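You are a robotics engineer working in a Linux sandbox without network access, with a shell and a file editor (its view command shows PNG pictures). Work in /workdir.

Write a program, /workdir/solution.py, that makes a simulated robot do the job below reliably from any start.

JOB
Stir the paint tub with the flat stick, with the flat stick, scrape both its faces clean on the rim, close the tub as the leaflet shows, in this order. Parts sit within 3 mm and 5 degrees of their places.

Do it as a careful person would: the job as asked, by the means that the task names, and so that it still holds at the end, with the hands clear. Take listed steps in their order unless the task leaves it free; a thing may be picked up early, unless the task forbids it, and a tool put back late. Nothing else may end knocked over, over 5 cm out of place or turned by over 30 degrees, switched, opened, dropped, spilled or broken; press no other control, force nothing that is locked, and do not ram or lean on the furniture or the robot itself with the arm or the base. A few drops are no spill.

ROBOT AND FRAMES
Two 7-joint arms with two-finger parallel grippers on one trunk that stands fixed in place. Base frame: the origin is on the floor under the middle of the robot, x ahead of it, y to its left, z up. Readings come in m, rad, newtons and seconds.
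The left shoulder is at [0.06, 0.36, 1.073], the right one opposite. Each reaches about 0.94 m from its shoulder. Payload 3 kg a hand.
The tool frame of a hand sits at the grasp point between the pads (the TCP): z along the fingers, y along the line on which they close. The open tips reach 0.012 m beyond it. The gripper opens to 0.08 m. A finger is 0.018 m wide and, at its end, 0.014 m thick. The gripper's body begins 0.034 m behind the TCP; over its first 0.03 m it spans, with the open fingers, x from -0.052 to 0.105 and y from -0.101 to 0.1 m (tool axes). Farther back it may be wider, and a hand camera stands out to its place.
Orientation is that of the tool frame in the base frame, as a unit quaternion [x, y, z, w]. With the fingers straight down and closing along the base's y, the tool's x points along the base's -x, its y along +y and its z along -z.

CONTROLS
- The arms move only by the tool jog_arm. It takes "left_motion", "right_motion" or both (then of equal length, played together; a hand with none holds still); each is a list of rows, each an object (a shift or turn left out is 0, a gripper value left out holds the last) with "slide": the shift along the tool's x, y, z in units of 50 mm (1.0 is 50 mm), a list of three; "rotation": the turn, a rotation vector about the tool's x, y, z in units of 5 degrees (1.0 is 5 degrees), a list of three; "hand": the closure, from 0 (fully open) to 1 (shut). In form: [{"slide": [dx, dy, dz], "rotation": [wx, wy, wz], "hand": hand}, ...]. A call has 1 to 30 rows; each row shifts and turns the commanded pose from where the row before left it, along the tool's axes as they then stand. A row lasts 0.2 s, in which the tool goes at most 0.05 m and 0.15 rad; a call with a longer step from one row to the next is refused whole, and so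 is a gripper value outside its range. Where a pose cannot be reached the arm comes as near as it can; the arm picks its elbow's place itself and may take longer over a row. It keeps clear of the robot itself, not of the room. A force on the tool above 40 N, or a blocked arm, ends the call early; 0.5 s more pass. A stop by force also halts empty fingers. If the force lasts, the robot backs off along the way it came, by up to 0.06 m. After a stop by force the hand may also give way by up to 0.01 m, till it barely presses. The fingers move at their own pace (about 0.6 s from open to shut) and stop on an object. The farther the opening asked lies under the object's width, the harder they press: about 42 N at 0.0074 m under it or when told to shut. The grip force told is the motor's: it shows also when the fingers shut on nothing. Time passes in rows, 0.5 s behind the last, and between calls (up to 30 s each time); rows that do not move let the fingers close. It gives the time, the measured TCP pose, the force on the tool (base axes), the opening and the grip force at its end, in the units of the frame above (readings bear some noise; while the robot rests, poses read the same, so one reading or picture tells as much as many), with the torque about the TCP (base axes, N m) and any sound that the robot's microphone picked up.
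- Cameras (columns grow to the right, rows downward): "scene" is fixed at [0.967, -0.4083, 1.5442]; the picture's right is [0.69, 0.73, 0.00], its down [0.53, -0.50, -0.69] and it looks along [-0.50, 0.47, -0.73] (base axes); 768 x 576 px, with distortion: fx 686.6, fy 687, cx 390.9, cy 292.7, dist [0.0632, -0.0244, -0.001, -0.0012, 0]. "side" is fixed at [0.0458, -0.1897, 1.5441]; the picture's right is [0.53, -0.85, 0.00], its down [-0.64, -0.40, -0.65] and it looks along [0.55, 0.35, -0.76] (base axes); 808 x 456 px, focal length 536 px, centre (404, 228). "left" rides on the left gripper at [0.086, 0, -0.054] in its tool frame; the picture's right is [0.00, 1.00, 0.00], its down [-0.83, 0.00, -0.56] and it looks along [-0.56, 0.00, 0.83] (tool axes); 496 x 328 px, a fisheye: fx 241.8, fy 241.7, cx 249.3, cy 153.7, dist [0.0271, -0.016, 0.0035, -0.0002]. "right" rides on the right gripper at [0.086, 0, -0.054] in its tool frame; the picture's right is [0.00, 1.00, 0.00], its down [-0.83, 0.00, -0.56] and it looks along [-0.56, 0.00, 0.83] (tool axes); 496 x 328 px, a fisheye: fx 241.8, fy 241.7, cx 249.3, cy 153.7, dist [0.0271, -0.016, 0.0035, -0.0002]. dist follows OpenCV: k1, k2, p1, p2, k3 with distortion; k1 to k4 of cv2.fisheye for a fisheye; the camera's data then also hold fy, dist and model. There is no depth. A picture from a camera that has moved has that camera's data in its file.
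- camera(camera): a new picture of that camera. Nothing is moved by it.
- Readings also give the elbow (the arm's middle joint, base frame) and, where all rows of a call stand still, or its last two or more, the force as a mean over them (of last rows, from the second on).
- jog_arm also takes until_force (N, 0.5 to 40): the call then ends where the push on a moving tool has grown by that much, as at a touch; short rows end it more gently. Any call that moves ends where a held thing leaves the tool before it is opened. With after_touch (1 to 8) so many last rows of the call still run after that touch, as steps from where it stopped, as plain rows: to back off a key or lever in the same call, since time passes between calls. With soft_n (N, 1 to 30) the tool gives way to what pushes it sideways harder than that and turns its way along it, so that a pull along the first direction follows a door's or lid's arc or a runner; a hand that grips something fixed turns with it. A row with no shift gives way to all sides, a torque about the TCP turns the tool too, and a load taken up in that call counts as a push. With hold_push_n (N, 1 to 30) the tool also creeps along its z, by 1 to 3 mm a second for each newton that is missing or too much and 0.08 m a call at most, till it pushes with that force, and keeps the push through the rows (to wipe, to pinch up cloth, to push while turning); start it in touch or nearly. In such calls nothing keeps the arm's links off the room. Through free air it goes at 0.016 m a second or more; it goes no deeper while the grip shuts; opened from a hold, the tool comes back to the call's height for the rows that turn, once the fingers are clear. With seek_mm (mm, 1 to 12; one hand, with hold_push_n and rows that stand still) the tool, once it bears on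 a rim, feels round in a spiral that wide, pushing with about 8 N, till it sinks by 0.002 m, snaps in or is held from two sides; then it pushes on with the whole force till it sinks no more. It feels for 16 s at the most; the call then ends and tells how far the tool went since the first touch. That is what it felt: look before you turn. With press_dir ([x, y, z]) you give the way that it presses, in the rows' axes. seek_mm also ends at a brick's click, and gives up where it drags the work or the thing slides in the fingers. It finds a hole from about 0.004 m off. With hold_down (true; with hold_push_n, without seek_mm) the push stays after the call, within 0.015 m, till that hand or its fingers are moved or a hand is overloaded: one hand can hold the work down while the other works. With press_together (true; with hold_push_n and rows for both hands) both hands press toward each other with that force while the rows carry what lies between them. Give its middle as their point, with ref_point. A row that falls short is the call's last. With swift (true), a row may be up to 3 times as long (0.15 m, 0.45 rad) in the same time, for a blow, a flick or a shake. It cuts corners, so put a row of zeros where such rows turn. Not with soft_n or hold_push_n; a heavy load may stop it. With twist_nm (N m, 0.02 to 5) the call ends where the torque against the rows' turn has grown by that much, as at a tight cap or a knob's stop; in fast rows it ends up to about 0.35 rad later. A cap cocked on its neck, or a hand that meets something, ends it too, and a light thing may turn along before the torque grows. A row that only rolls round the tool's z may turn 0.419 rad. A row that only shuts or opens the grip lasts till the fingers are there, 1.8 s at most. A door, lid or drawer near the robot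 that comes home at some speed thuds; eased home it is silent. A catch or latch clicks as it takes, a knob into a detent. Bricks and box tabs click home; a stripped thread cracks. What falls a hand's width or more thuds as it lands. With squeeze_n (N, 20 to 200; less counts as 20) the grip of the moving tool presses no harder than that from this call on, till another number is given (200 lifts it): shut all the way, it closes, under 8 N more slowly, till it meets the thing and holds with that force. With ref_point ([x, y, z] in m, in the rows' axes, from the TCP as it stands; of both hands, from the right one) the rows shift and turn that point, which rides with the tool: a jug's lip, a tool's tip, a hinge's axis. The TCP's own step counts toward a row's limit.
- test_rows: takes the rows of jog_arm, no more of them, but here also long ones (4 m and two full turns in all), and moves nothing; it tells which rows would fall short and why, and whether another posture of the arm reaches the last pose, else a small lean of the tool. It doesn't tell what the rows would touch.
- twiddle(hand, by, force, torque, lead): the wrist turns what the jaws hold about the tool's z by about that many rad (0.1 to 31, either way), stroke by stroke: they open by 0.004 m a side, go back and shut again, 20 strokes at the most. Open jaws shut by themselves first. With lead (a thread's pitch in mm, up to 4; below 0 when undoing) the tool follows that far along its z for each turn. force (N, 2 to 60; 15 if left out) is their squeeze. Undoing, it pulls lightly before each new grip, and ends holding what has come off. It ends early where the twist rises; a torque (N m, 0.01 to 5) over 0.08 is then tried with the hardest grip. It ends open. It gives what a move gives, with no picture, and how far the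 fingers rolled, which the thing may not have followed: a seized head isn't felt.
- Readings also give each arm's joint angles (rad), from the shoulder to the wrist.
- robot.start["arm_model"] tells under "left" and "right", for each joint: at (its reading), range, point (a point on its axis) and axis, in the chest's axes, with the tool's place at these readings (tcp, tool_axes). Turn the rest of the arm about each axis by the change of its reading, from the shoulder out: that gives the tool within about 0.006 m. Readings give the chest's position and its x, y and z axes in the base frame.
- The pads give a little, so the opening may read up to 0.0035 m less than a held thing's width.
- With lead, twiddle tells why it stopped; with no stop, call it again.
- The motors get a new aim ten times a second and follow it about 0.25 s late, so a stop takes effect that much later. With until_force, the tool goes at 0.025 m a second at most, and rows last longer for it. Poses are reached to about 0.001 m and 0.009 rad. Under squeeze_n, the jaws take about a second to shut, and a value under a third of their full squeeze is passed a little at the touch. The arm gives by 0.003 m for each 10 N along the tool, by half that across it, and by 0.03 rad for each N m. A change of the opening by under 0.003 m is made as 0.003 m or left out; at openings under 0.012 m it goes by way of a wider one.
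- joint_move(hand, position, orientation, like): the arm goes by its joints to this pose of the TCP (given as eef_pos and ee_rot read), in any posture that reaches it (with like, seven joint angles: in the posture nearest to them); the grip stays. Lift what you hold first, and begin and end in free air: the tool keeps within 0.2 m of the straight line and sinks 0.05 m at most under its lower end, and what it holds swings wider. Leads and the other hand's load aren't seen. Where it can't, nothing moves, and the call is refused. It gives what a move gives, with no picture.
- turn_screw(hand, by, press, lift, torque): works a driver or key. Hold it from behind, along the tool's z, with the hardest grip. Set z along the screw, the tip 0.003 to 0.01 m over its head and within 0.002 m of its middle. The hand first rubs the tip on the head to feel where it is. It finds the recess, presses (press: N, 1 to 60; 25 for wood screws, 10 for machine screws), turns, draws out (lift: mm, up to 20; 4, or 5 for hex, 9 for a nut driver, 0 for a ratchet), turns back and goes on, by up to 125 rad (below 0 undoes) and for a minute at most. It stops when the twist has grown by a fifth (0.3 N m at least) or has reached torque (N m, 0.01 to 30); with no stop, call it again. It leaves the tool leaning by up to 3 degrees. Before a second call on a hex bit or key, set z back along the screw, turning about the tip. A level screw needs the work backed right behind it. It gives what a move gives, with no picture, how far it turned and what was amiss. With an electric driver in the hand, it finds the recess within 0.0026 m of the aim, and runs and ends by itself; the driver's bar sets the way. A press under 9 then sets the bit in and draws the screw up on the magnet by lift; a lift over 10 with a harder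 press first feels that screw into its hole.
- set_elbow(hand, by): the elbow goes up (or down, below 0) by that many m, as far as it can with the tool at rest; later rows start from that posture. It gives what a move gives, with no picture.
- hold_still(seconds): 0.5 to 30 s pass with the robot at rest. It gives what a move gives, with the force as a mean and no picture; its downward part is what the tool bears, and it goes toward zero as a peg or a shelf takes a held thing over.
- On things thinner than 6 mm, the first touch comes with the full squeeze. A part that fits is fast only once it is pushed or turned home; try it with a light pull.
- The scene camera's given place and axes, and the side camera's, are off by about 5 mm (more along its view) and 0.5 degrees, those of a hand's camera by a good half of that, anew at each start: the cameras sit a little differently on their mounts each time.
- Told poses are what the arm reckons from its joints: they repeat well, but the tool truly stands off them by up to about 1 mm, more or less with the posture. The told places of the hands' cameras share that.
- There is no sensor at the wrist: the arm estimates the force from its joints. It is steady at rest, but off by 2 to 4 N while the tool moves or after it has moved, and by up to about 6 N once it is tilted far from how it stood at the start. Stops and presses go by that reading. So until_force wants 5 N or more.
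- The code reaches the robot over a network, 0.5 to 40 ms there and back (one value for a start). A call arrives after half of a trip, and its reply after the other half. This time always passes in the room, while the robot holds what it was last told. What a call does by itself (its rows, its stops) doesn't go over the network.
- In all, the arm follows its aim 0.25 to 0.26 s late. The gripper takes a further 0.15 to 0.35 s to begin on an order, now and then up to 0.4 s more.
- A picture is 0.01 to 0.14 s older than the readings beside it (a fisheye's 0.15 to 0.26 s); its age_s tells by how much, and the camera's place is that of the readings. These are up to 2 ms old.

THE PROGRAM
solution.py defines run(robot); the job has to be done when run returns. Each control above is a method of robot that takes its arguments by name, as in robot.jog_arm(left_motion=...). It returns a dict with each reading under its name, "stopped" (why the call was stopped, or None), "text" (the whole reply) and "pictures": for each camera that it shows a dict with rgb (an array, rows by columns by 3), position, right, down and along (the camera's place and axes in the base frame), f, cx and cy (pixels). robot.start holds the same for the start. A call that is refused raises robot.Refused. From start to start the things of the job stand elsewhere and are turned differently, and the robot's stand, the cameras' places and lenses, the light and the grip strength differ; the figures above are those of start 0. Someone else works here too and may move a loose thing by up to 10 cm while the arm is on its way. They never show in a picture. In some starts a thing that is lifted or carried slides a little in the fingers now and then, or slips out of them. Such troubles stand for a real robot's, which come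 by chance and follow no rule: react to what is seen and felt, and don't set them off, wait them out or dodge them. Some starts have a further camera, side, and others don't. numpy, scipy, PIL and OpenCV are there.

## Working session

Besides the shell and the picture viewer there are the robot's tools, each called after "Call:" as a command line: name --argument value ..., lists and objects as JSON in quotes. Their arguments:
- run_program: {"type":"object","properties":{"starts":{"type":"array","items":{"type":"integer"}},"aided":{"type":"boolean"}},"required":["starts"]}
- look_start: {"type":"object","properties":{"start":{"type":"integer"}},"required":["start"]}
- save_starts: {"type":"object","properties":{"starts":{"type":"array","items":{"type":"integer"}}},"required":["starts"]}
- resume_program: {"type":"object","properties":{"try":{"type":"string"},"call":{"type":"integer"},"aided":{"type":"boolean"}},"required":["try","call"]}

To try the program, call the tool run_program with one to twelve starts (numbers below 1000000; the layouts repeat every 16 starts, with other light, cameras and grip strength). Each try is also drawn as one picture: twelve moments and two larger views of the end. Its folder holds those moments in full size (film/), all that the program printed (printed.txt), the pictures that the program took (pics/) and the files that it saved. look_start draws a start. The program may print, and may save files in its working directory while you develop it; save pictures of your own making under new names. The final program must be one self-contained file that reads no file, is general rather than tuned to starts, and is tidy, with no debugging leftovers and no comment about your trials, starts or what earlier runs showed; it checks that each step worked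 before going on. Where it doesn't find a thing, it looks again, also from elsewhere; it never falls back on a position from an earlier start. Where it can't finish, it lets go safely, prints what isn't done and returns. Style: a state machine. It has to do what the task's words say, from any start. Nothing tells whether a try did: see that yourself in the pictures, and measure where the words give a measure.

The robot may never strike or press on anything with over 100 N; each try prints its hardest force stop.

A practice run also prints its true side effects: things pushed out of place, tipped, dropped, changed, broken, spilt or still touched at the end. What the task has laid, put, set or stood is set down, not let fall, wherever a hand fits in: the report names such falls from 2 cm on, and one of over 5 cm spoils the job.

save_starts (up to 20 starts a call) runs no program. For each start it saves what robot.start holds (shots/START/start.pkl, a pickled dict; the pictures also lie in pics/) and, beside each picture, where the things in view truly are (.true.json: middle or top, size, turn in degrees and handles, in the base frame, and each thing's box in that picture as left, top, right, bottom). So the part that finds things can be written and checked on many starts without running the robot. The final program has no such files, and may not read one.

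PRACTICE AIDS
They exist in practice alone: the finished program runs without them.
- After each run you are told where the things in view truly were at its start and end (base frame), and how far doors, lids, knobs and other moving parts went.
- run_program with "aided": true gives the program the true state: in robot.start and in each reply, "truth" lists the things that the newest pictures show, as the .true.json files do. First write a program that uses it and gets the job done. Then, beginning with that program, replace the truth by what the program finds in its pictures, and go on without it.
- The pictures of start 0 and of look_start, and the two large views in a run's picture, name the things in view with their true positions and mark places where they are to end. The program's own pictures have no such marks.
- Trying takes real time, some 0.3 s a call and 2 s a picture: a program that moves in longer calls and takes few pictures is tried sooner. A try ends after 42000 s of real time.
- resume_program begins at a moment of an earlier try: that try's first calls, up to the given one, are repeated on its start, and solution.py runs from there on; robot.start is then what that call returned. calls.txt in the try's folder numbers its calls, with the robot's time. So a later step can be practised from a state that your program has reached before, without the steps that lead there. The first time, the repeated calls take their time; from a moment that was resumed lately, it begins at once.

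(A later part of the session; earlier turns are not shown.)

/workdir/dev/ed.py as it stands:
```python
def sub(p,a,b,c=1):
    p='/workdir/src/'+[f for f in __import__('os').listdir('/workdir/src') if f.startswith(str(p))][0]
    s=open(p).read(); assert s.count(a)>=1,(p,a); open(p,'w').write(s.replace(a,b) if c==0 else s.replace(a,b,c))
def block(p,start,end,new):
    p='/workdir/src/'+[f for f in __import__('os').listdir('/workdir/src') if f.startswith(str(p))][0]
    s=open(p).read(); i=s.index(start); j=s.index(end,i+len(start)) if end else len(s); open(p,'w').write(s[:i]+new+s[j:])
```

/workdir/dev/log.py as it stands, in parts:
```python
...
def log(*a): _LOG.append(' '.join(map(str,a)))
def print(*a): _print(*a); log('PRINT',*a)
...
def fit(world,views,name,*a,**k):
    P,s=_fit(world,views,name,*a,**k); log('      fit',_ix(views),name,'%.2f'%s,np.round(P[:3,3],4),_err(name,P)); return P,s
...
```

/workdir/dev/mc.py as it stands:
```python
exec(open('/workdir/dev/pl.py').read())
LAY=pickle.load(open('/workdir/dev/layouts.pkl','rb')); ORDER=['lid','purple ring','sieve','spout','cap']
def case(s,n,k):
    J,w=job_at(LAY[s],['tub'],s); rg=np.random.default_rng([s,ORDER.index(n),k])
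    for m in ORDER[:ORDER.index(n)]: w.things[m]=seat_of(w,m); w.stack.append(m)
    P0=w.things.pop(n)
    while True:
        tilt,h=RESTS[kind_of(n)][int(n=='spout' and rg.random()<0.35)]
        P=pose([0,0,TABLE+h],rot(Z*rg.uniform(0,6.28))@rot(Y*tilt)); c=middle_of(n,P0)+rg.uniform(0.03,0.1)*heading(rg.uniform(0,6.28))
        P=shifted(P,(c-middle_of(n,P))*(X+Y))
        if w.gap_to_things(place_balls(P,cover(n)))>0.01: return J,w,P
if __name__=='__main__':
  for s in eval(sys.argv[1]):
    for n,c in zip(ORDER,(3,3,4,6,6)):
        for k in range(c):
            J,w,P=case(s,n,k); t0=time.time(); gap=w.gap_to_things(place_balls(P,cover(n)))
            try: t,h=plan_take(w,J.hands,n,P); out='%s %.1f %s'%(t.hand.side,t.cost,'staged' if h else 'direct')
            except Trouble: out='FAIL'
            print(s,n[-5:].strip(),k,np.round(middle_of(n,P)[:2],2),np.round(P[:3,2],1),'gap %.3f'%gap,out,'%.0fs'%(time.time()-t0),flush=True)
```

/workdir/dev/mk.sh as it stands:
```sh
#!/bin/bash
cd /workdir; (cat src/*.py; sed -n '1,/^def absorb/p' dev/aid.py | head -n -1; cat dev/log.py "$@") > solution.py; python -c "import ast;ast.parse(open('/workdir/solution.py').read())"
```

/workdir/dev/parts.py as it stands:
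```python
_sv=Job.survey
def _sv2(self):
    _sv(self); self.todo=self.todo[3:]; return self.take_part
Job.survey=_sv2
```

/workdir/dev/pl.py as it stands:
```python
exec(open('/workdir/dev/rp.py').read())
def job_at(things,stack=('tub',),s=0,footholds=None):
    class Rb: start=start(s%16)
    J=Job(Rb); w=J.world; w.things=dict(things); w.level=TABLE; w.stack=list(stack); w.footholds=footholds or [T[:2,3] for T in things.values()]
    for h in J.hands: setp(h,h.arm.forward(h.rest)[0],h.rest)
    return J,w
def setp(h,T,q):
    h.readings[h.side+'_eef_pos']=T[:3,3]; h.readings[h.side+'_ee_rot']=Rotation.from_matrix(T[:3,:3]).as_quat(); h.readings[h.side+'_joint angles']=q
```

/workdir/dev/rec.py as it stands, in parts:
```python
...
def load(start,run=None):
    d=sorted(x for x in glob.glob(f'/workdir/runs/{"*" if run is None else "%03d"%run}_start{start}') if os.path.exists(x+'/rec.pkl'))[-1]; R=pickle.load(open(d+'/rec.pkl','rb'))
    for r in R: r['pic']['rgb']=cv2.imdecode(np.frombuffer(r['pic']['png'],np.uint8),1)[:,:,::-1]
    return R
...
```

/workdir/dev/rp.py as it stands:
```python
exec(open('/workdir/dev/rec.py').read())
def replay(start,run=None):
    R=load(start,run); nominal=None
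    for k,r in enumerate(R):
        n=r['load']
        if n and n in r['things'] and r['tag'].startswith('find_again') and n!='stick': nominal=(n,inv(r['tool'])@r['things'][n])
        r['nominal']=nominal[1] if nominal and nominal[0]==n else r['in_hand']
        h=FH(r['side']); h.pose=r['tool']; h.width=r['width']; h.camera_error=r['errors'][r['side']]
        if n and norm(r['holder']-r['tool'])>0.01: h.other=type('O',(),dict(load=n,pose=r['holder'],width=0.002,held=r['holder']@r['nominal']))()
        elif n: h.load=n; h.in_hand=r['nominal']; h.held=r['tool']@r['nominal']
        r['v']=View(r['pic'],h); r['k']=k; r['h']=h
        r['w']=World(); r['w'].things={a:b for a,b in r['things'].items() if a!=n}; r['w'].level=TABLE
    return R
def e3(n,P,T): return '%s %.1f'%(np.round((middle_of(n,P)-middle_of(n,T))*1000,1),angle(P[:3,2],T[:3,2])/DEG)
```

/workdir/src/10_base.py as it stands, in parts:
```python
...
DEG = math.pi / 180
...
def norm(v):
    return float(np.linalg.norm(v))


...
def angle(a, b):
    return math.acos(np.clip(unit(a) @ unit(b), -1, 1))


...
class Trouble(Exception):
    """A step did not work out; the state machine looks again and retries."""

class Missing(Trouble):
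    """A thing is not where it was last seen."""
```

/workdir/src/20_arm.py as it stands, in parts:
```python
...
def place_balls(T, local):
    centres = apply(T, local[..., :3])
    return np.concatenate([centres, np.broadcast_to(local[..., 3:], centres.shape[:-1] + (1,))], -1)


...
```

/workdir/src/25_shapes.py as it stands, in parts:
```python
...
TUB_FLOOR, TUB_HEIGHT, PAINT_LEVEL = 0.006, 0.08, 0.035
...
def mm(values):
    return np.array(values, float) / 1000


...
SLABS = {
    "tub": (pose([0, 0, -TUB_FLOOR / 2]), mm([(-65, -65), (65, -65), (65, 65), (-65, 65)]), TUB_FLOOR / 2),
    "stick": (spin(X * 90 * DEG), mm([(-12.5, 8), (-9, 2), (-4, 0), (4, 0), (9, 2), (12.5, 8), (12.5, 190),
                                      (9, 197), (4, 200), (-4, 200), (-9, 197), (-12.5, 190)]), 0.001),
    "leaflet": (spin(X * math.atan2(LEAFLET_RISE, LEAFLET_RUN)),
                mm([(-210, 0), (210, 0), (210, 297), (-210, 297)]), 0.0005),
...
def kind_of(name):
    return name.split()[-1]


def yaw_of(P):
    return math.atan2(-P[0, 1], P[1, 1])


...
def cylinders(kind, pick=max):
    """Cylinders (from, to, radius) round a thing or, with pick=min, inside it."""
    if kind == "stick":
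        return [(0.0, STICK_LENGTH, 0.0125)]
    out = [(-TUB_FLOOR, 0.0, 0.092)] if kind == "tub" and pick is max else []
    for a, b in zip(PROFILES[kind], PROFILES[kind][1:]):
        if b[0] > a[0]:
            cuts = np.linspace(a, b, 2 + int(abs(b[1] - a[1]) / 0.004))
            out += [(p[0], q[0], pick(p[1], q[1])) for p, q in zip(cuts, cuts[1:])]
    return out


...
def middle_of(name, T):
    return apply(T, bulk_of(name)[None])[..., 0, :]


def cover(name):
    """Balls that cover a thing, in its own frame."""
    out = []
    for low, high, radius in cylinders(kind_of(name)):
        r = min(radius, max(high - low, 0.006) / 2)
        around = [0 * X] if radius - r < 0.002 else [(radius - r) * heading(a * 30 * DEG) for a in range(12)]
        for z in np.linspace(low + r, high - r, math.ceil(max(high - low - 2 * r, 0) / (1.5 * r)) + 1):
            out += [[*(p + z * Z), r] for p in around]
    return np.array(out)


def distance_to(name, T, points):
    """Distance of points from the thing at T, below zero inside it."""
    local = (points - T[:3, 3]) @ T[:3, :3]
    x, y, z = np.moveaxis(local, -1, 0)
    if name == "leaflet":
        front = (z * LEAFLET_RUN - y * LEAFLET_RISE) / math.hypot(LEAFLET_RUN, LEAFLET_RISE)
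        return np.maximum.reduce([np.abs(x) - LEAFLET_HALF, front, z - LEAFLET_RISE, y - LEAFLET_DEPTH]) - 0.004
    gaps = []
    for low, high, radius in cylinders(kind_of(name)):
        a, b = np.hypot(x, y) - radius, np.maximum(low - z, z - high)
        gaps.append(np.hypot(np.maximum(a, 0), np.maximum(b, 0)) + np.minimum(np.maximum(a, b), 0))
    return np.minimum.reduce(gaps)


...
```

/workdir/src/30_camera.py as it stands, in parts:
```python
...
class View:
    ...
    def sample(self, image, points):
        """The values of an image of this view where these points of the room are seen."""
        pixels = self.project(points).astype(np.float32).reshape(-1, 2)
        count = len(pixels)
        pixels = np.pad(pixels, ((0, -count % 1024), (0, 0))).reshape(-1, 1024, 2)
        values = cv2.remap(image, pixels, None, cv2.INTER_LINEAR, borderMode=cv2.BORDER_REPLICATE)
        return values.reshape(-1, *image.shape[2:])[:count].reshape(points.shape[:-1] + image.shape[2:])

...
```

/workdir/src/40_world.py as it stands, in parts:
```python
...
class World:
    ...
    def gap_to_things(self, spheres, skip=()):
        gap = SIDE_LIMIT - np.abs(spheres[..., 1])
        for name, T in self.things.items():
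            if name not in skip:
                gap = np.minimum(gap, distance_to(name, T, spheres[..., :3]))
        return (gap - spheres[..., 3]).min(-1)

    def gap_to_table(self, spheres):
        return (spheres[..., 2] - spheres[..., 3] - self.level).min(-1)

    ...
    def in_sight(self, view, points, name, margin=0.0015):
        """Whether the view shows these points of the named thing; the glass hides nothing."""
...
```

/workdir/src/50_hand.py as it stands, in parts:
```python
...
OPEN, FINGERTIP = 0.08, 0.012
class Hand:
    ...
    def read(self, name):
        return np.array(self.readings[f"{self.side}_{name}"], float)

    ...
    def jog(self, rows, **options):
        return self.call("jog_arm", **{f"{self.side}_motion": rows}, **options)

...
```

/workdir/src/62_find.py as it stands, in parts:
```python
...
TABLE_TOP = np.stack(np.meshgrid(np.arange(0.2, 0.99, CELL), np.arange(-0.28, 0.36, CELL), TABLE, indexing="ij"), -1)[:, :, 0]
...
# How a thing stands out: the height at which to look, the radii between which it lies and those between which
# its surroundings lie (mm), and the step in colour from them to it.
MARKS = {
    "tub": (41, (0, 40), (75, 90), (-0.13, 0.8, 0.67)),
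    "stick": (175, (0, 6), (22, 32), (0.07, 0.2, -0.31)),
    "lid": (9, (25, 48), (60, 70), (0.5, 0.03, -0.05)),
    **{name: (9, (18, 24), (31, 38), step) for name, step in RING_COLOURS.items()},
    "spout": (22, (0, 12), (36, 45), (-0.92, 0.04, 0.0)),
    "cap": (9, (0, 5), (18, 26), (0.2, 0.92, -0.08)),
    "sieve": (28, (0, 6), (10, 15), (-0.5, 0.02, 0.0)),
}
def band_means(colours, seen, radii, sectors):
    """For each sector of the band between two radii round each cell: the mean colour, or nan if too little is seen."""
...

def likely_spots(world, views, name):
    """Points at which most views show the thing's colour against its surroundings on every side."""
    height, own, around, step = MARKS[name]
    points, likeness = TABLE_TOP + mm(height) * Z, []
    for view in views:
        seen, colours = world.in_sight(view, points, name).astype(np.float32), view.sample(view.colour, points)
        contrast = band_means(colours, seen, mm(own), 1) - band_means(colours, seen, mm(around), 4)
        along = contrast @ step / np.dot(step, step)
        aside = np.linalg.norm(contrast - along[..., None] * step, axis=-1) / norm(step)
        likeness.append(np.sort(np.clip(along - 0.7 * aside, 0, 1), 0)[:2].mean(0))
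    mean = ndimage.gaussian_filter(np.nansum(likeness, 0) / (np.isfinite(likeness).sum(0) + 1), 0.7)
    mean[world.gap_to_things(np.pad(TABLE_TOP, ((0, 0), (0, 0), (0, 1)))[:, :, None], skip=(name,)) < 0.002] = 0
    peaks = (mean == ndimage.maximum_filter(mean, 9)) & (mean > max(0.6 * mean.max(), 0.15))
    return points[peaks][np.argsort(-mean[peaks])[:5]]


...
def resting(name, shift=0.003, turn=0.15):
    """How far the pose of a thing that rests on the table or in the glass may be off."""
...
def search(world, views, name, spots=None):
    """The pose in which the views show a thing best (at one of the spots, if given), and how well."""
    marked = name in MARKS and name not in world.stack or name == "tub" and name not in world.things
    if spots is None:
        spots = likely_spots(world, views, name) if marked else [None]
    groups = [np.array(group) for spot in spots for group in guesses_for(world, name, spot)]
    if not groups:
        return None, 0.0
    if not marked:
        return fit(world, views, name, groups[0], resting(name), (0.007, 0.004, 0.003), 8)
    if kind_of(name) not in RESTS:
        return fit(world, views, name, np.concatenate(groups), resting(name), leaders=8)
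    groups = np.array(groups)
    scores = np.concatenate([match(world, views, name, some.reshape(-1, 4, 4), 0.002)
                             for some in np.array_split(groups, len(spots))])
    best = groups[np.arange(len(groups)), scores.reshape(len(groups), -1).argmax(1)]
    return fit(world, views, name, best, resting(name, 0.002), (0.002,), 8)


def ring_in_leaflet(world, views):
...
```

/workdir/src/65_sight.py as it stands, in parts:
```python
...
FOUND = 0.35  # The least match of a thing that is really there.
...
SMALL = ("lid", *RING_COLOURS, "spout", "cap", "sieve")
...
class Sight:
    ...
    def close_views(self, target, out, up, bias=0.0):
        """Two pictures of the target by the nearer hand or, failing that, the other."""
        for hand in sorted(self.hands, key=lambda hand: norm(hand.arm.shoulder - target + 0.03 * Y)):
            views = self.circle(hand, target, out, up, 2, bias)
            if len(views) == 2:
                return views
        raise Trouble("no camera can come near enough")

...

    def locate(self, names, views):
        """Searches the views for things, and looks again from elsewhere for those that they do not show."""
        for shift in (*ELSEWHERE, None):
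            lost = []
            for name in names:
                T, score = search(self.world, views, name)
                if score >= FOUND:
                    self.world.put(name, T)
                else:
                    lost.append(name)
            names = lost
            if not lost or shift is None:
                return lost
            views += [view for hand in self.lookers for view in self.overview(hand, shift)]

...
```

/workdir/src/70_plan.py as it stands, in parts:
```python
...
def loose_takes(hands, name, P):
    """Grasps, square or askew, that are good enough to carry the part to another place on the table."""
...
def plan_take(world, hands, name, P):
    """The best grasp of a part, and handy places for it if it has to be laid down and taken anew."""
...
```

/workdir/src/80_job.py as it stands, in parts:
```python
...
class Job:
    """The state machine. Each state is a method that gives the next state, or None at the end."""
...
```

View /workdir/my/m.png

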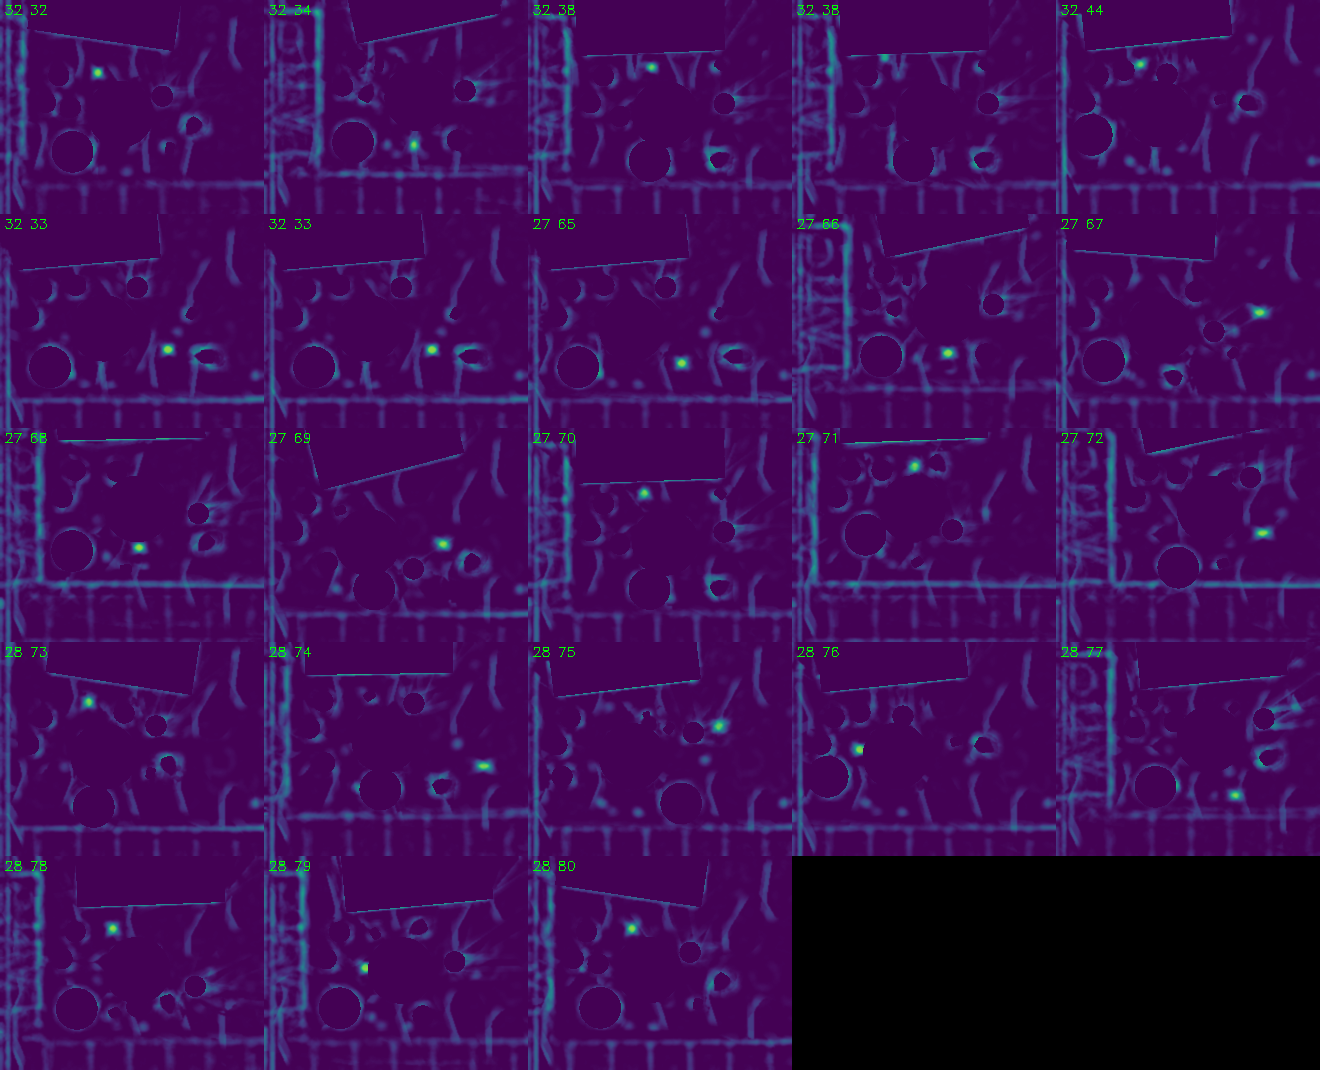

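```bash
cd /workdir && cat > /tmp/t4.py <<'E'
exec(open('/workdir/dev/rp.py').read())
S=pickle.load(open('/workdir/dev/sieve_sets.pkl','rb'))
def bmap(w,views,margin,sig,cap,full,sect,around):
    points,L=TABLE_TOP+0.015*Z,[]
    for v in views:
        seen=w.in_sight(v,points,'sieve',margin).astype(np.float32); seen=cv2.erode(seen,np.ones((3,3))); c=v.sample(v.colour,points)
        mean=cv2.GaussianBlur(c*seen[...,None],(0,0),sig)/(cv2.GaussianBlur(seen,(0,0),sig)[...,None]+1e-6)
        c=np.minimum(np.abs(c-mean),cap)
        con=(band_means(c,seen,mm((0,15)),1)-band_means(c,seen,mm(around),sect))
        step=np.array([full,0.1*full,0.1*full]); along=con@step/(step@step); aside=np.linalg.norm(con-along[...,None]*step,axis=-1)/norm(step)
        L.append(np.sort(np.clip(along-0.7*aside,0,1),0)[:2].mean(0))
    m=ndimage.gaussian_filter(np.nansum(L,0)/(np.isfinite(L).sum(0)+1),0.7)
    m[w.gap_to_things(np.pad(TABLE_TOP,((0,0),(0,0),(0,1)))[:,:,None],skip=('sieve',))<0.002]=0
    return m,points
CFG=[(0.0015,1.5,0.1,0.05,4,(26,34)),(0.0015,1.5,0.1,0.05,8,(26,34)),(0.004,1.5,0.1,0.05,8,(26,34)),(0.004,2,0.08,0.05,8,(24,32)),(0.004,2,0.08,0.05,4,(24,32))]
for run,s,ks,kw,kt in S:
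    R=replay(s,run); w=R[kw]['w']; w.things.pop('sieve',None); c=middle_of('sieve',R[kt]['truth']['sieve'])
    for k in ks: R[k]['h'].camera_error=R[kw]['errors'][R[k]['side']]
    out=[]
    for cfg in CFG:
        m,p=bmap(w,[R[k]['v'] for k in ks],*cfg); d=np.linalg.norm((p-c)[...,:2],axis=-1); near=d<0.025
        out.append('%.2f/%.2f %2d'%(m[near].max(),m[~near].max(),1000*d[near][m[near].argmax()]))
    print(run,s,' | '.join(out))
E
python /tmp/t4.py
```

```text
32 32 0.73/0.45  6 | 0.62/0.41  6 | 0.62/0.29  6 | 0.45/0.30  6 | 0.61/0.45  6
32 34 0.75/0.60  8 | 0.68/0.30  5 | 0.68/0.35  5 | 0.50/0.30  5 | 0.62/0.59  5
32 38 0.64/0.40  8 | 0.51/0.34  8 | 0.51/0.28  8 | 0.45/0.28  5 | 0.59/0.50  5
32 38 0.48/0.42 14 | 0.48/0.33  5 | 0.52/0.29  2 | 0.34/0.28  5 | 0.42/0.49 11
32 44 0.39/0.63 12 | 0.25/0.34  9 | 0.68/0.39  6 | 0.49/0.35  4 | 0.62/0.62  6
32 33 0.83/0.52  1 | 0.82/0.35  1 | 0.82/0.32  1 | 0.68/0.29  1 | 0.77/0.49  1
32 33 0.83/0.49  1 | 0.83/0.33  1 | 0.83/0.29  1 | 0.69/0.28  1 | 0.78/0.46  1
27 65 0.83/0.47  2 | 0.81/0.30  2 | 0.81/0.30  2 | 0.51/0.33  2 | 0.68/0.49  2
27 66 0.83/0.53  2 | 0.82/0.28  1 | 0.82/0.32  1 | 0.56/0.34  1 | 0.69/0.57  1
27 67 0.82/0.59  1 | 0.76/0.35  1 | 0.75/0.34  1 | 0.46/0.37  1 | 0.62/0.63  1
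27 68 0.83/0.58  2 | 0.82/0.42  2 | 0.82/0.43  2 | 0.58/0.47  2 | 0.67/0.68  2
27 69 0.81/0.59  2 | 0.77/0.48  2 | 0.77/0.40  2 | 0.51/0.30  2 | 0.66/0.52  1
27 70 0.85/0.55  1 | 0.82/0.28  1 | 0.82/0.38  1 | 0.52/0.45  1 | 0.66/0.60  1
27 71 0.78/0.62  3 | 0.72/0.30  3 | 0.76/0.48  6 | 0.54/0.46  6 | 0.66/0.69  6
27 72 0.79/0.62  2 | 0.72/0.29  4 | 0.72/0.43  4 | 0.45/0.34  2 | 0.63/0.64  2
28 73 0.80/0.50  2 | 0.70/0.31  1 | 0.70/0.32  1 | 0.45/0.30  4 | 0.61/0.48  2
28 74 0.78/0.65  2 | 0.71/0.32  5 | 0.71/0.37  5 | 0.41/0.31  2 | 0.58/0.60  2
28 75 0.78/0.64  0 | 0.73/0.37  3 | 0.70/0.46  3 | 0.44/0.42  3 | 0.59/0.59  0
28 76 0.85/0.55  4 | 0.83/0.34  4 | 0.82/0.38  1 | 0.67/0.32  1 | 0.74/0.56  4
28 77 0.80/0.52  2 | 0.78/0.37  2 | 0.78/0.34  2 | 0.55/0.31  2 | 0.72/0.47  2
28 78 0.83/0.47  5 | 0.77/0.26  3 | 0.77/0.32  3 | 0.42/0.31  0 | 0.58/0.50  0
28 79 0.80/0.64  3 | 0.74/0.36  3 | 0.74/0.34  3 | 0.61/0.32  0 | 0.73/0.52  0
28 80 0.82/0.56  1 | 0.76/0.38  2 | 0.76/0.34  2 | 0.44/0.37  1 | 0.59/0.57  1
```

```bash
cd /workdir && python - <<'E'
exec(open('dev/ed.py').read())
sub(25,'''    out = [(-TUB_FLOOR, 0.0, 0.092)] if kind == "tub" and pick is max else []
''','''    out = []
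''')
sub(25,'''    gaps = []
    for low, high, radius in cylinders(kind_of(name)):
        a, b = np.hypot(x, y) - radius, np.maximum(low - z, z - high)
        gaps.append(np.hypot(np.maximum(a, 0), np.maximum(b, 0)) + np.minimum(np.maximum(a, b), 0))
    return np.minimum.reduce(gaps)
''','''    sides = [(np.hypot(x, y) - radius, np.maximum(low - z, z - high)) for low, high, radius in cylinders(kind_of(name))]
    if name == "tub":
        sides.append((np.maximum(np.abs(x), np.abs(y)) - SLABS["tub"][1].max(), z))
    return np.minimum.reduce([np.hypot(np.maximum(a, 0), np.maximum(b, 0)) + np.minimum(np.maximum(a, b), 0)
                              for a, b in sides])
''')
sub(62,'''# its surroundings lie (mm), and the step in colour from them to it.
''','''# its surroundings lie (mm), and the step in colour from them to it. The steel sieve is as grey as the table,
# so its step is one in the unevenness of the colour.
''')
sub(62,'''    "sieve": (28, (0, 6), (10, 15), (-0.5, 0.02, 0.0)),''','''    "sieve": (15, (0, 15), (26, 34), (0.05, 0.005, 0.005)),''')
block(62,'def likely_spots','        along = contrast','''def unevenness(colours, seen):
    """How far the colour of each cell differs from that of its neighbours."""
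    mean = cv2.GaussianBlur(colours * seen[..., None], (0, 0), 1.5)
    return np.minimum(np.abs(colours - mean / (cv2.GaussianBlur(seen, (0, 0), 1.5)[..., None] + 1e-6)), 0.1)


def likely_spots(world, views, name):
    """Points at which most views show the thing's colour against its surroundings on every side."""
    height, own, around, step = MARKS[name]
    points, likeness, steel = TABLE_TOP + mm(height) * Z, [], name == "sieve"
    for view in views:
        seen = world.in_sight(view, points, name, 0.004 if steel else 0.0015).astype(np.float32)
        colours = view.sample(view.colour, points)
        if steel:
            seen = cv2.erode(seen, np.ones((3, 3)))
            colours = unevenness(colours, seen)
        contrast = band_means(colours, seen, mm(own), 1) - band_means(colours, seen, mm(around), 8 if steel else 4)
''')
sub(62,'''    best = groups[np.arange(len(groups)), scores.reshape(len(groups), -1).argmax(1)]
    return fit(world, views, name, best, resting(name, 0.002), (0.002,), 8)
''','''    best = groups[np.arange(len(groups)), scores.reshape(len(groups), -1).argmax(1)]
    best = best[world.has_room(name, best)]
    return fit(world, views, name, best, resting(name, 0.002), (0.002,), 8) if len(best) else (None, 0.0)
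''')
sub(40,'''    def gap_to_table(self, spheres):''','''    def has_room(self, name, poses):
        """Whether a thing could be at these poses without lying inside another."""
        return self.gap_to_things(place_balls(poses, cover(name)), skip=(name,)) > -0.007

    def gap_to_table(self, spheres):''')
sub(65,'''                T, score = search(self.world, views, name)
                if score >= FOUND:
''','''                T, score = search(self.world, views, name)
                if score < FOUND and name in SMALL:
                    T, score = self.search_closely(name, likely_spots(self.world, views, name)[:2])
                if score >= FOUND:
''')
sub(65,'''    def locate(self, names, views):''','''    def search_closely(self, name, spots):
        """Looks at one spot after the other from near by. Gives the pose of the part and how well it is seen."""
        for spot in spots:
            with contextlib.suppress(OutOfReach):
                T, score = search(self.world, self.close_views(spot, 0.1, 0.12), name, [spot])
                if score >= FOUND:
                    return T, score
        return None, 0.0

    def locate(self, names, views):''')
sub(65,'raise Trouble("no camera can come near enough")','raise OutOfReach("no camera can come near enough")')
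sub(10,'''class Missing(Trouble):''','''class OutOfReach(Trouble):
    """No arm can get to a place."""


class Missing(Trouble):''')
E
cat > /tmp/t5.py <<'E'
exec(open('/workdir/dev/rp.py').read())
S=pickle.load(open('/workdir/dev/sieve_sets.pkl','rb'))
for run,s,ks,kw,kt in S:
    R=replay(s,run); w=R[kw]['w']; w.things.pop('sieve',None); T=R[kt]['truth']['sieve']; c=middle_of('sieve',T)
    if run<32: ks=list(range(12))
    for k in ks: R[k]['h'].camera_error=R[kw]['errors'][R[k]['side']]
    vs=[R[k]['v'] for k in ks]; t0=time.time(); sp=likely_spots(w,vs,'sieve'); P,sc=search(w,vs,'sieve')
    o=''
    cl=[R[ks[0]-2],R[ks[0]-1]] if run==32 else [r for r in R if r['tag']=='inspect_part sieve'][:2]
    if cl:
        w2=cl[0]['w']; P3,s3=search(w2,[r['v'] for r in cl],'sieve',sp[:1]); o='| close %.2f %s tilt %d'%(s3,e3('sieve',P3,T),angle(P3[:3,2],Z)/DEG)
    print(run,s,'tilt',round(angle(T[:3,2],Z)/DEG),np.round(np.linalg.norm((sp-c)[:,:2],axis=1)*1000),'%.2f'%sc,e3('sieve',P,T),o,'tubyaw %.1f'%(yaw_of(w.things['tub'])/DEG),flush=True)
E
python /tmp/t5.py
```

```text
32 32 tilt 79 [6.] 0.24 [-2.5  1.7 -1. ] 101.0 | close 0.49 [-2.9  2.7  0.2] 88.1 tilt 79 tubyaw 1.3
32 34 tilt 79 [6.] 0.24 [-3.2 -0.9  0.2] 70.7 | close 0.55 [-2.5 -0.2  0.2] 70.6 tilt 79 tubyaw 0.5
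32 38 tilt 79 [8.] 0.26 [ 1.5 -2.6 -1. ] 101.0 | close 0.41 [3.  2.1 0.2] 87.5 tilt 79 tubyaw -1.0
32 38 tilt 180 [3.] 0.42 [-0.2 -0.1 -0.2] 0.0 | close 0.43 [-1.2  0.4 -0.2] 0.0 tilt 180 tubyaw -1.0
32 44 tilt 79 [6.] 0.25 [ 3.9 -2.2  0.2] 108.4 | close 0.47 [ 4.  -2.5  0.2] 109.6 tilt 79 tubyaw -0.9
32 33 tilt 180 [2.] 0.39 [-0.1 -0.7 -0.2] 0.0 | close 0.48 [ 0.3  0.  -0.2] 0.0 tilt 180 tubyaw 1.2
32 33 tilt 180 [2.] 0.38 [ 0.3 -1.1 -0.2] 0.0 | close 0.50 [ 0.3 -0.6 -0.2] 0.0 tilt 180 tubyaw 1.2
27 65 tilt 0 [2.] 0.65 [ 0.6 -0.2  0. ] 0.0 | close 0.56 [ 0.7 -0.1  0. ] 0.0 tilt 0 tubyaw 1.4
27 66 tilt 0 [1.] 0.65 [0.4 0.3 0. ] 0.0 | close 0.46 [-0.2  0.4  0. ] 0.0 tilt 0 tubyaw 1.6
27 67 tilt 0 [  1. 348.] 0.59 [-0.   0.7  0. ] 0.0 | close 0.68 [-0.1  0.4  0. ] 0.0 tilt 0 tubyaw 1.3
27 68 tilt 0 [2.] 0.62 [0.7 0.  0. ] 0.0 | close 0.65 [0.3 0.6 0. ] 0.0 tilt 0 tubyaw 1.3
27 69 tilt 0 [ 3. 75.] 0.58 [-0.2 -0.2  0. ] 0.0 | close 0.58 [-0.7 -0.3  0. ] 0.0 tilt 0 tubyaw 1.4
27 70 tilt 0 [1.] 0.58 [-0.2  0.   0. ] 0.0 | close 0.62 [-0.1 -0.4  0. ] 0.0 tilt 0 tubyaw 1.1
27 71 tilt 0 [4.] 0.57 [-0.5  0.4  0. ] 0.0 | close 0.54 [-0.3  0.2  0. ] 0.0 tilt 0 tubyaw -1.3
27 72 tilt 0 [  2. 406.] 0.59 [ 1.1 -0.6  0. ] 0.0 | close 0.56 [ 0.5 -0.8  0. ] 0.0 tilt 0 tubyaw -1.4
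28 73 tilt 0 [4.] 0.64 [-0.2  0.3  0. ] 0.0 | close 0.68 [-0.6  0.3  0. ] 0.0 tilt 0 tubyaw 1.1
28 74 tilt 0 [  3. 462. 338. 158. 286.] 0.56 [ 0.9 -0.7  0. ] 0.0 | close 0.56 [ 0.  -0.5  0. ] 0.0 tilt 0 tubyaw 1.2
28 75 tilt 0 [  4. 169. 346.] 0.53 [ 0.5 -0.2  0. ] 0.0 | close 0.60 [ 0.4 -0.2  0. ] 0.0 tilt 0 tubyaw -1.2
28 76 tilt 0 [2.] 0.63 [0.6 0.6 0. ] 0.0 | close 0.63 [0.1 0.2 0. ] 0.0 tilt 0 tubyaw 1.4
28 77 tilt 0 [2.] 0.57 [ 0.1 -0.7  0. ] 0.0 | close 0.56 [ 0.2 -0.7  0. ] 0.0 tilt 0 tubyaw 0.5
28 78 tilt 0 [3.] 0.59 [-0.7  1.   0. ] 0.0 | close 0.69 [-0.   1.3  0. ] 0.0 tilt 0 tubyaw -0.2
28 79 tilt 0 [4.] 0.63 [-0.2 -0.6  0. ] 0.0 | close 0.62 [-0.   0.2  0. ] 0.0 tilt 0 tubyaw 0.3
28 80 tilt 0 [1.] 0.65 [-0.4 -0.2  0. ] 0.0 | close 0.61 [-0.1 -0.4  0. ] 0.0 tilt 0 tubyaw 1.2
```

```bash
cd /workdir && cat > dev/drop.py <<'E'
_tp=Job.take_part; _DROPPED=set()
def _tp2(self):
    r=_tp(self); h=self.hand
    if h.load not in _DROPPED:
        _DROPPED.add(h.load); log('   DROP',h.load)
        h.jog([{'hand':float(1-min(h.width+0.012,0.08)/OPEN)}]); h.jog([{'hand':1.0}])
    return r
Job.take_part=_tp2
E
dev/mk.sh dev/parts.py dev/drop.py
```

```text
(no output)
```

Call:
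run_program --starts '[33,34,36,38,41,44]' --aided true

```text
start 33: the program ran to its end; ended at 734 s after 547 calls; force stops 0; side effects: none; picture: runs/033_start33/film.png
truly, at the start (base frame, m): flat stick middle [0.61, 0.157, 0.849], turned -89.0 degrees; paint tub middle [0.51, 0.018, 0.786], turned 0.0 degrees; purple ring middle [0.426, 0.146, 0.746], turned 44.0 degrees; sieve middle [0.66, -0.087, 0.755], turned -91.0 degrees; tub lid middle [0.349, -0.099, 0.76], turned -83.0 degrees; spout middle [0.807, -0.066, 0.76], turned 177.0 degrees; spout cap middle [0.773, 0.062, 0.748], turned 60.0 degrees; leaflet middle [0.451, 0.318, 0.873], turned 5.0 degrees; drip glass middle [0.61, 0.14, 0.79], turned 1.0 degrees
truly, at the end (base frame, m): flat stick middle [0.61, 0.157, 0.849], turned -89.0 degrees; paint tub middle [0.511, 0.017, 0.786], turned 0.0 degrees; purple ring middle [0.512, 0.018, 0.836], turned 13.0 degrees; sieve middle [0.511, 0.017, 0.852], turned 17.0 degrees; tub lid middle [0.511, 0.017, 0.839], turned -47.0 degrees; spout middle [0.511, 0.017, 0.873], turned -45.0 degrees; spout cap middle [0.511, 0.017, 0.894], turned -177.0 degrees
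Trying again: the lid has left the left hand.
Trying again: the purple ring has left the right hand.
Trying again: the sieve has left the right hand.
Trying again: the spout has left the right hand.
Trying again: the cap has left the left hand.
The paint is stirred, the stick is scraped and the tub is closed.

start 34: the program ran to its end; ended at 840 s after 615 calls; force stops 0; side effects: none; picture: runs/033_start34/film.png
truly, at the start (base frame, m): flat stick middle [0.797, 0.105, 0.849], turned -73.0 degrees; paint tub middle [0.66, 0.068, 0.786], turned 0.0 degrees; purple ring middle [0.779, -0.059, 0.746], turned 153.0 degrees; sieve middle [0.667, -0.057, 0.755], turned -94.0 degrees; tub lid middle [0.466, -0.066, 0.76], turned 112.0 degrees; spout middle [0.511, 0.087, 0.76], turned 61.0 degrees; spout cap middle [0.545, 0.163, 0.748], turned -99.0 degrees; leaflet middle [0.674, 0.381, 0.873], turned 12.0 degrees; yellow ring middle [0.475, 0.183, 0.746], turned 0.0 degrees
truly, at the end (base frame, m): flat stick middle [0.797, 0.105, 0.849], turned -73.0 degrees; paint tub middle [0.661, 0.068, 0.786], turned -1.0 degrees; purple ring middle [0.661, 0.069, 0.836], turned 169.0 degrees; sieve middle [0.662, 0.069, 0.852], turned -82.0 degrees; tub lid middle [0.661, 0.068, 0.839], turned 117.0 degrees; spout middle [0.661, 0.068, 0.873], turned -129.0 degrees; spout cap middle [0.661, 0.068, 0.894], turned -96.0 degrees
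Trying again: the lid has left the right hand.
Trying again: the lid is not where it was.
Trying again: the purple ring has left the right hand.
Trying again: the sieve has left the left hand.
Trying again: the spout has left the right hand.
Trying again: the cap has left the right hand.
The paint is stirred, the stick is scraped and the tub is closed.

start 36: the program ran to its end; ended at 791 s after 587 calls; force stops 0; side effects: none; picture: runs/033_start36/film.png
truly, at the start (base frame, m): flat stick middle [0.793, 0.121, 0.849], turned -89.0 degrees; paint tub middle [0.61, 0.118, 0.786], turned 0.0 degrees; purple ring middle [0.549, 0.231, 0.746], turned 130.0 degrees; sieve middle [0.615, 0.002, 0.755], turned -155.0 degrees; tub lid middle [0.415, -0.008, 0.76], turned -122.0 degrees; spout middle [0.81, 0.01, 0.76], turned -135.0 degrees; spout cap middle [0.575, -0.062, 0.748], turned -178.0 degrees; leaflet middle [0.591, 0.434, 0.873], turned 1.0 degrees; yellow ring middle [0.425, 0.233, 0.746], turned 0.0 degrees; green ring middle [0.385, 0.153, 0.746], turned 0.0 degrees; drip glass middle [0.793, 0.104, 0.79], turned 1.0 degrees
truly, at the end (base frame, m): flat stick middle [0.793, 0.121, 0.849], turned -89.0 degrees; paint tub middle [0.611, 0.118, 0.786], turned 1.0 degrees; purple ring middle [0.611, 0.118, 0.836], turned 128.0 degrees; sieve middle [0.611, 0.118, 0.852], turned -155.0 degrees; tub lid middle [0.611, 0.118, 0.839], turned -127.0 degrees; spout middle [0.611, 0.118, 0.873], turned -60.0 degrees; spout cap middle [0.611, 0.118, 0.894], turned -94.0 degrees
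Trying again: the lid has left the right hand.
Trying again: the purple ring has left the left hand.
Trying again: the sieve has left the right hand.
Trying again: the spout has left the right hand.
Trying again: the cap has left the right hand.
The paint is stirred, the stick is scraped and the tub is closed.

start 38: the program ran to its end; ended at 941 s after 665 calls; force stops 0; side effects: none; picture: runs/033_start38/film.png
truly, at the start (base frame, m): flat stick middle [0.785, 0.066, 0.849], turned -84.0 degrees; paint tub middle [0.61, 0.018, 0.786], turned 0.0 degrees; purple ring middle [0.473, 0.012, 0.746], turned -171.0 degrees; sieve middle [0.549, 0.163, 0.755], turned -96.0 degrees; tub lid middle [0.563, -0.122, 0.76], turned -63.0 degrees; spout middle [0.778, -0.113, 0.76], turned 31.0 degrees; spout cap middle [0.775, 0.164, 0.748], turned 142.0 degrees; leaflet middle [0.564, 0.309, 0.873], turned 2.0 degrees; green ring middle [0.385, 0.053, 0.746], turned 0.0 degrees; yellow ring middle [0.425, 0.133, 0.746], turned 0.0 degrees
truly, at the end (base frame, m): flat stick middle [0.785, 0.066, 0.849], turned -84.0 degrees; paint tub middle [0.611, 0.018, 0.786], turned -1.0 degrees; purple ring middle [0.611, 0.018, 0.836], turned -171.0 degrees; sieve middle [0.611, 0.018, 0.852], turned -111.0 degrees; tub lid middle [0.611, 0.018, 0.839], turned -51.0 degrees; spout middle [0.611, 0.018, 0.873], turned -114.0 degrees; spout cap middle [0.802, 0.145, 0.748], turned -122.0 degrees
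Trying again: the lid has left the right hand.
Trying again: the purple ring has left the left hand.
Trying again: the sieve has left the right hand.
Trying again: the spout has left the right hand.
Trying again: the cap has left the left hand.
Trying again: no hand can take the cap where it lies.
Trying again: no hand can take the cap where it lies.
Trying again: no hand can take the cap where it lies.
Trying again: no hand can take the cap where it lies.
Trying again: no hand can take the cap where it lies.
Trying again: no hand can take the cap where it lies.
Trying again: no hand can take the cap where it lies.
Not done: fit the cap

start 41: the program ran to its end; ended at 848 s after 615 calls; force stops 0; side effects: none; picture: runs/033_start41/film.png
truly, at the start (base frame, m): flat stick middle [0.671, 0.126, 0.849], turned -105.0 degrees; paint tub middle [0.51, 0.018, 0.786], turned 0.0 degrees; purple ring middle [0.57, 0.148, 0.746], turned -111.0 degrees; sieve middle [0.466, 0.178, 0.755], turned 77.0 degrees; tub lid middle [0.48, -0.134, 0.76], turned 92.0 degrees; spout middle [0.707, -0.015, 0.76], turned -72.0 degrees; spout cap middle [0.65, -0.033, 0.748], turned 78.0 degrees; leaflet middle [0.57, 0.342, 0.873], turned -9.0 degrees; drip glass middle [0.667, 0.109, 0.79], turned -15.0 degrees
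truly, at the end (base frame, m): flat stick middle [0.671, 0.126, 0.849], turned -105.0 degrees; paint tub middle [0.51, 0.019, 0.786], turned -1.0 degrees; purple ring middle [0.51, 0.019, 0.836], turned -119.0 degrees; sieve middle [0.51, 0.019, 0.852], turned 68.0 degrees; tub lid middle [0.51, 0.019, 0.839], turned 106.0 degrees; spout middle [0.51, 0.019, 0.873], turned 136.0 degrees; spout cap middle [0.51, 0.019, 0.894], turned -113.0 degrees
Trying again: the lid has left the left hand.
Trying again: the purple ring has left the left hand.
Trying again: the sieve has left the right hand.
Trying again: the spout has left the right hand.
Trying again: the cap has left the right hand.
The paint is stirred, the stick is scraped and the tub is closed.

start 44: the program ran to its end; ended at 917 s after 656 calls; force stops 0; side effects: none; picture: runs/033_start44/film.png
truly, at the start (base frame, m): flat stick middle [0.531, 0.155, 0.849], turned -89.0 degrees; paint tub middle [0.51, 0.018, 0.786], turned 0.0 degrees; purple ring middle [0.402, 0.149, 0.746], turned 20.0 degrees; sieve middle [0.405, 0.037, 0.755], turned -106.0 degrees; tub lid middle [0.305, -0.044, 0.76], turned -1.0 degrees; spout middle [0.78, 0.045, 0.76], turned -32.0 degrees; spout cap middle [0.69, 0.062, 0.748], turned -165.0 degrees; leaflet middle [0.496, 0.338, 0.873], turned 6.0 degrees; drip glass middle [0.531, 0.138, 0.79], turned 1.0 degrees
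truly, at the end (base frame, m): flat stick middle [0.531, 0.155, 0.849], turned -89.0 degrees; paint tub middle [0.51, 0.018, 0.786], turned 4.0 degrees; purple ring middle [0.511, 0.019, 0.836], turned 4.0 degrees; sieve middle [0.51, 0.018, 0.852], turned -153.0 degrees; tub lid middle [0.51, 0.018, 0.839], turned -16.0 degrees; spout middle [0.51, 0.018, 0.873], turned -106.0 degrees; spout cap middle [0.51, 0.018, 0.894], turned 55.0 degrees
Trying again: the lid has left the right hand.
Trying again: the purple ring has left the right hand.
Trying again: the sieve has left the left hand.
Trying again: the spout has left the left hand.
Trying again: the spout is not seen where it was.
Trying again: the cap has left the right hand.
The paint is stirred, the stick is scraped and the tub is closed.
```

```bash
cd /workdir && cat src/*.py > solution.py; grep -l -i "leant" runs/033_*/log.txt; for s in 33 34 36 38 41 44; do grep -E "take (left|right)|DROP" runs/033_start$s/log.txt | sed -E 's/ +/ /g; s/ take //; s/cost //; s/ skew 0//; s/ roll 0//' | tr '\n' ';'; echo; done; cat dev/hard.txt; cat /tmp/r6.py
```

```text
left 0.00 lean 0 ; DROP lid;left 0.00 lean 0 ;right 0.00 lean 0 ; DROP purple ring;right 0.00 lean 0 ;right 0.00 lean 0 ; DROP sieve;left 1.48 lean -40 roll -15 ;right 0.65 lean -50 ; DROP spout;right 2.66 lean -70 ;left 2.20 lean 80 ; DROP cap;left 2.32 lean 80 ;
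right 0.00 lean 0 ; DROP lid;right 0.00 lean 0 ;right 0.00 lean 0 ; DROP purple ring;right 0.01 lean 0 ;left 0.03 lean 0 ; DROP sieve;left 0.04 lean 0 ;right 2.86 lean -100 staged; DROP spout;right 4.17 lean -102 skew 28 roll -8 staged;right 0.66 lean -50 ;right 2.17 lean 90 ; DROP cap;right 2.16 lean 90 ;
right 0.00 lean 0 ; DROP lid;right 0.00 lean 0 ;left 0.03 lean 0 ; DROP purple ring;left 0.04 lean 0 ;right 0.09 lean -10 ; DROP sieve;right 1.07 lean 60 ;right 1.13 lean -40 ; DROP spout;right 2.69 lean -70 ;right 0.66 lean -50 ; DROP cap;right 0.66 lean -50 ;
right 0.01 lean 0 ; DROP lid;right 0.01 lean 0 ;left 0.01 lean 0 ; DROP purple ring;right 0.00 lean 0 ;right 0.01 lean 0 ; DROP sieve;right 0.01 lean 0 ;right 2.22 lean 90 staged; DROP spout;right 2.22 lean 121 staged;right 0.69 lean -50 ;left 5.16 lean 90 skew 80 staged; DROP cap;
left 0.00 lean 0 ; DROP lid;right 0.00 lean 0 ;left 0.00 lean 0 ; DROP purple ring;left 0.00 lean 0 ;right 0.00 lean 0 ; DROP sieve;right 0.00 lean 0 ;right 1.85 lean -40 roll -15 ; DROP spout;right 2.86 lean 111 skew 9 staged;left 0.66 lean -50 ;right 2.26 lean -15 skew 90 staged; DROP cap;left 2.24 lean 142 skew 90 staged;right 0.64 lean -50 ;
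right 0.00 lean 0 ; DROP lid;right 0.00 lean 0 ;right 0.06 lean 10 ; DROP purple ring;left 0.06 lean 10 ;left 0.23 lean 30 ; DROP sieve;right 0.23 lean 30 ;left 2.17 lean 90 staged; DROP spout;left 2.38 lean 131 staged;left 0.73 lean -50 ;right 0.74 lean -50 ;right 2.22 lean 90 ; DROP cap;left 1.63 lean 80 ;
2 ring 0
6 cap 1
6 cap 5
8 spout 1
8 spout 2
10 sieve 0
10 sieve 2
3 cap 1
5 spout 4
11 cap 4
13 spout 0
13 spout 3
13 spout 4
13 cap 1
13 cap 2
13 cap 3
__name__='x'
exec(open('/workdir/dev/mc.py').read())
cases=[l.split() for l in open('/workdir/dev/hard.txt')]+[('69','spout','0')]
for s,n,k in cases[int(sys.argv[1])::2]:
    s,k=int(s),int(k); n='purple ring' if n=='ring' else n
    if s==69: R=load(69,27); J,w=job_at(R[83]['things'],['tub','lid','purple ring','sieve'],s,[T[:2,3] for T in R[12]['things'].values()]); P=w.things.pop(n)
    else: J,w,P=case(s,n,k)
    t0=time.time()
    try: t,h=plan_take(w,J.hands,n,P); out='%s %.1f %s'%(t.hand.side,t.cost,'staged' if h else 'direct')
    except Trouble: out='FAIL loose %d'%len(loose_takes(J.hands,n,P))
    near=sorted((round(float(distance_to(m,T,middle_of(n,P)[None])[0]),3),m) for m,T in w.things.items())[:2]
    print(s,n,k,np.round(middle_of(n,P)[:2],2),np.round(P[:3,2],1),near,out,'%.0fs'%(time.time()-t0),flush=True)
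```

```bash
cd /workdir && cat > dev/hard.py <<'E'
__name__='x'
exec(open('/workdir/dev/mc.py').read())
CASES=[l.split() for l in open('/workdir/dev/hard.txt')]+[('69','spout','0'),('38','cap','0')]
def hard(s,n,k):
    s,k=int(s),int(k); n='purple ring' if n=='ring' else n
    if s==69: R=load(69,27); J,w=job_at(R[83]['things'],['tub','lid','purple ring','sieve'],s,[T[:2,3] for T in R[12]['things'].values()]); P=w.things.pop(n)
    elif s==38: R=load(38,33); J,w=job_at(R[-1]['things'],['tub','lid','purple ring','sieve','spout'],s,[T[:2,3] for T in R[12]['things'].values()]); P=w.things.pop(n)
    else: J,w,P=case(s,n,k)
    return J,w,P,n
E
cat > /tmp/r6.py <<'E'
exec(open('/workdir/dev/hard.py').read())
for s,n,k in CASES[int(sys.argv[1])::2]:
    J,w,P,n=hard(s,n,k); t0=time.time()
    try: t,h=plan_take(w,J.hands,n,P); out='%s %.1f %s'%(t.hand.side,t.cost,'staged' if h else 'direct')
    except Trouble: out='FAIL loose %d'%len(loose_takes(J.hands,n,P))
    near=sorted((round(float(distance_to(m,T,middle_of(n,P)[None])[0]),3),m) for m,T in w.things.items())[:2]
    print(s,n,k,np.round(middle_of(n,P)[:2],2),np.round(P[:3,2],1),near,out,'%.0fs'%(time.time()-t0),flush=True)
E
export OMP_NUM_THREADS=1; (python /tmp/r6.py 0 > /tmp/a0 & python /tmp/r6.py 1 > /tmp/a1; wait); cat /tmp/a0 /tmp/a1
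```

```text
2 purple ring 0 [0.8  0.03] [0. 0. 1.] [(0.038, 'glass'), (0.043, 'stick')] FAIL loose 0 13s
6 cap 5 [0.78 0.12] [-0.2 -1.   0. ] [(0.05, 'glass'), (0.067, 'stick')] FAIL loose 0 5s
8 spout 2 [0.74 0.28] [ 1.  -0.1  0. ] [(0.055, 'glass'), (0.068, 'leaflet')] FAIL loose 0 5s
10 sieve 2 [0.89 0.02] [-0.9 -0.4  0.2] [(0.153, 'spout'), (0.238, 'leaflet')] FAIL loose 0 7s
5 spout 4 [ 0.9  -0.04] [-0.  1.  0.] [(0.23, 'glass'), (0.242, 'stick')] FAIL loose 0 8s
13 spout 0 [0.78 0.08] [0.3 1.  0. ] [(0.043, 'glass'), (0.048, 'stick')] FAIL loose 0 5s
13 spout 4 [0.88 0.07] [0.6 0.8 0. ] [(0.064, 'glass'), (0.073, 'stick')] FAIL loose 0 6s
13 cap 2 [0.66 0.16] [0.7 0.7 0. ] [(0.032, 'tub'), (0.075, 'leaflet')] left 4.5 direct 4s
69 spout 0 [0.86 0.02] [-0.6 -0.6 -0.5] [(0.2, 'glass'), (0.215, 'stick')] left 6.0 staged 5s
6 cap 1 [0.85 0.16] [-0.8  0.6  0. ] [(0.069, 'leaflet'), (0.101, 'glass')] left 7.9 staged 4s
8 spout 1 [0.71 0.25] [ 0.2  0.8 -0.5] [(0.054, 'glass'), (0.065, 'tub')] left 4.6 staged 4s
10 sieve 0 [ 0.93 -0.02] [-0.1  1.   0.2] [(0.174, 'spout'), (0.276, 'leaflet')] FAIL loose 0 8s
3 cap 1 [ 0.68 -0.05] [0.8 0.6 0. ] [(0.032, 'glass'), (0.04, 'stick')] right 4.5 staged 4s
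11 cap 4 [0.65 0.15] [ 0.4 -0.9  0. ] [(0.05, 'glass'), (0.067, 'stick')] right 4.6 staged 4s
13 spout 3 [0.92 0.02] [ 0.7 -0.5 -0.5] [(0.125, 'glass'), (0.135, 'stick')] FAIL loose 0 7s
13 cap 1 [0.76 0.11] [-0.5 -0.9  0. ] [(0.035, 'tub'), (0.042, 'glass')] FAIL loose 0 5s
13 cap 3 [0.76 0.14] [ 0.9 -0.4  0. ] [(0.031, 'tub'), (0.043, 'glass')] FAIL loose 0 5s
38 cap 0 [0.8  0.15] [ 0.8 -0.6 -0. ] [(0.069, 'leaflet'), (0.075, 'glass')] FAIL loose 0 5s
```

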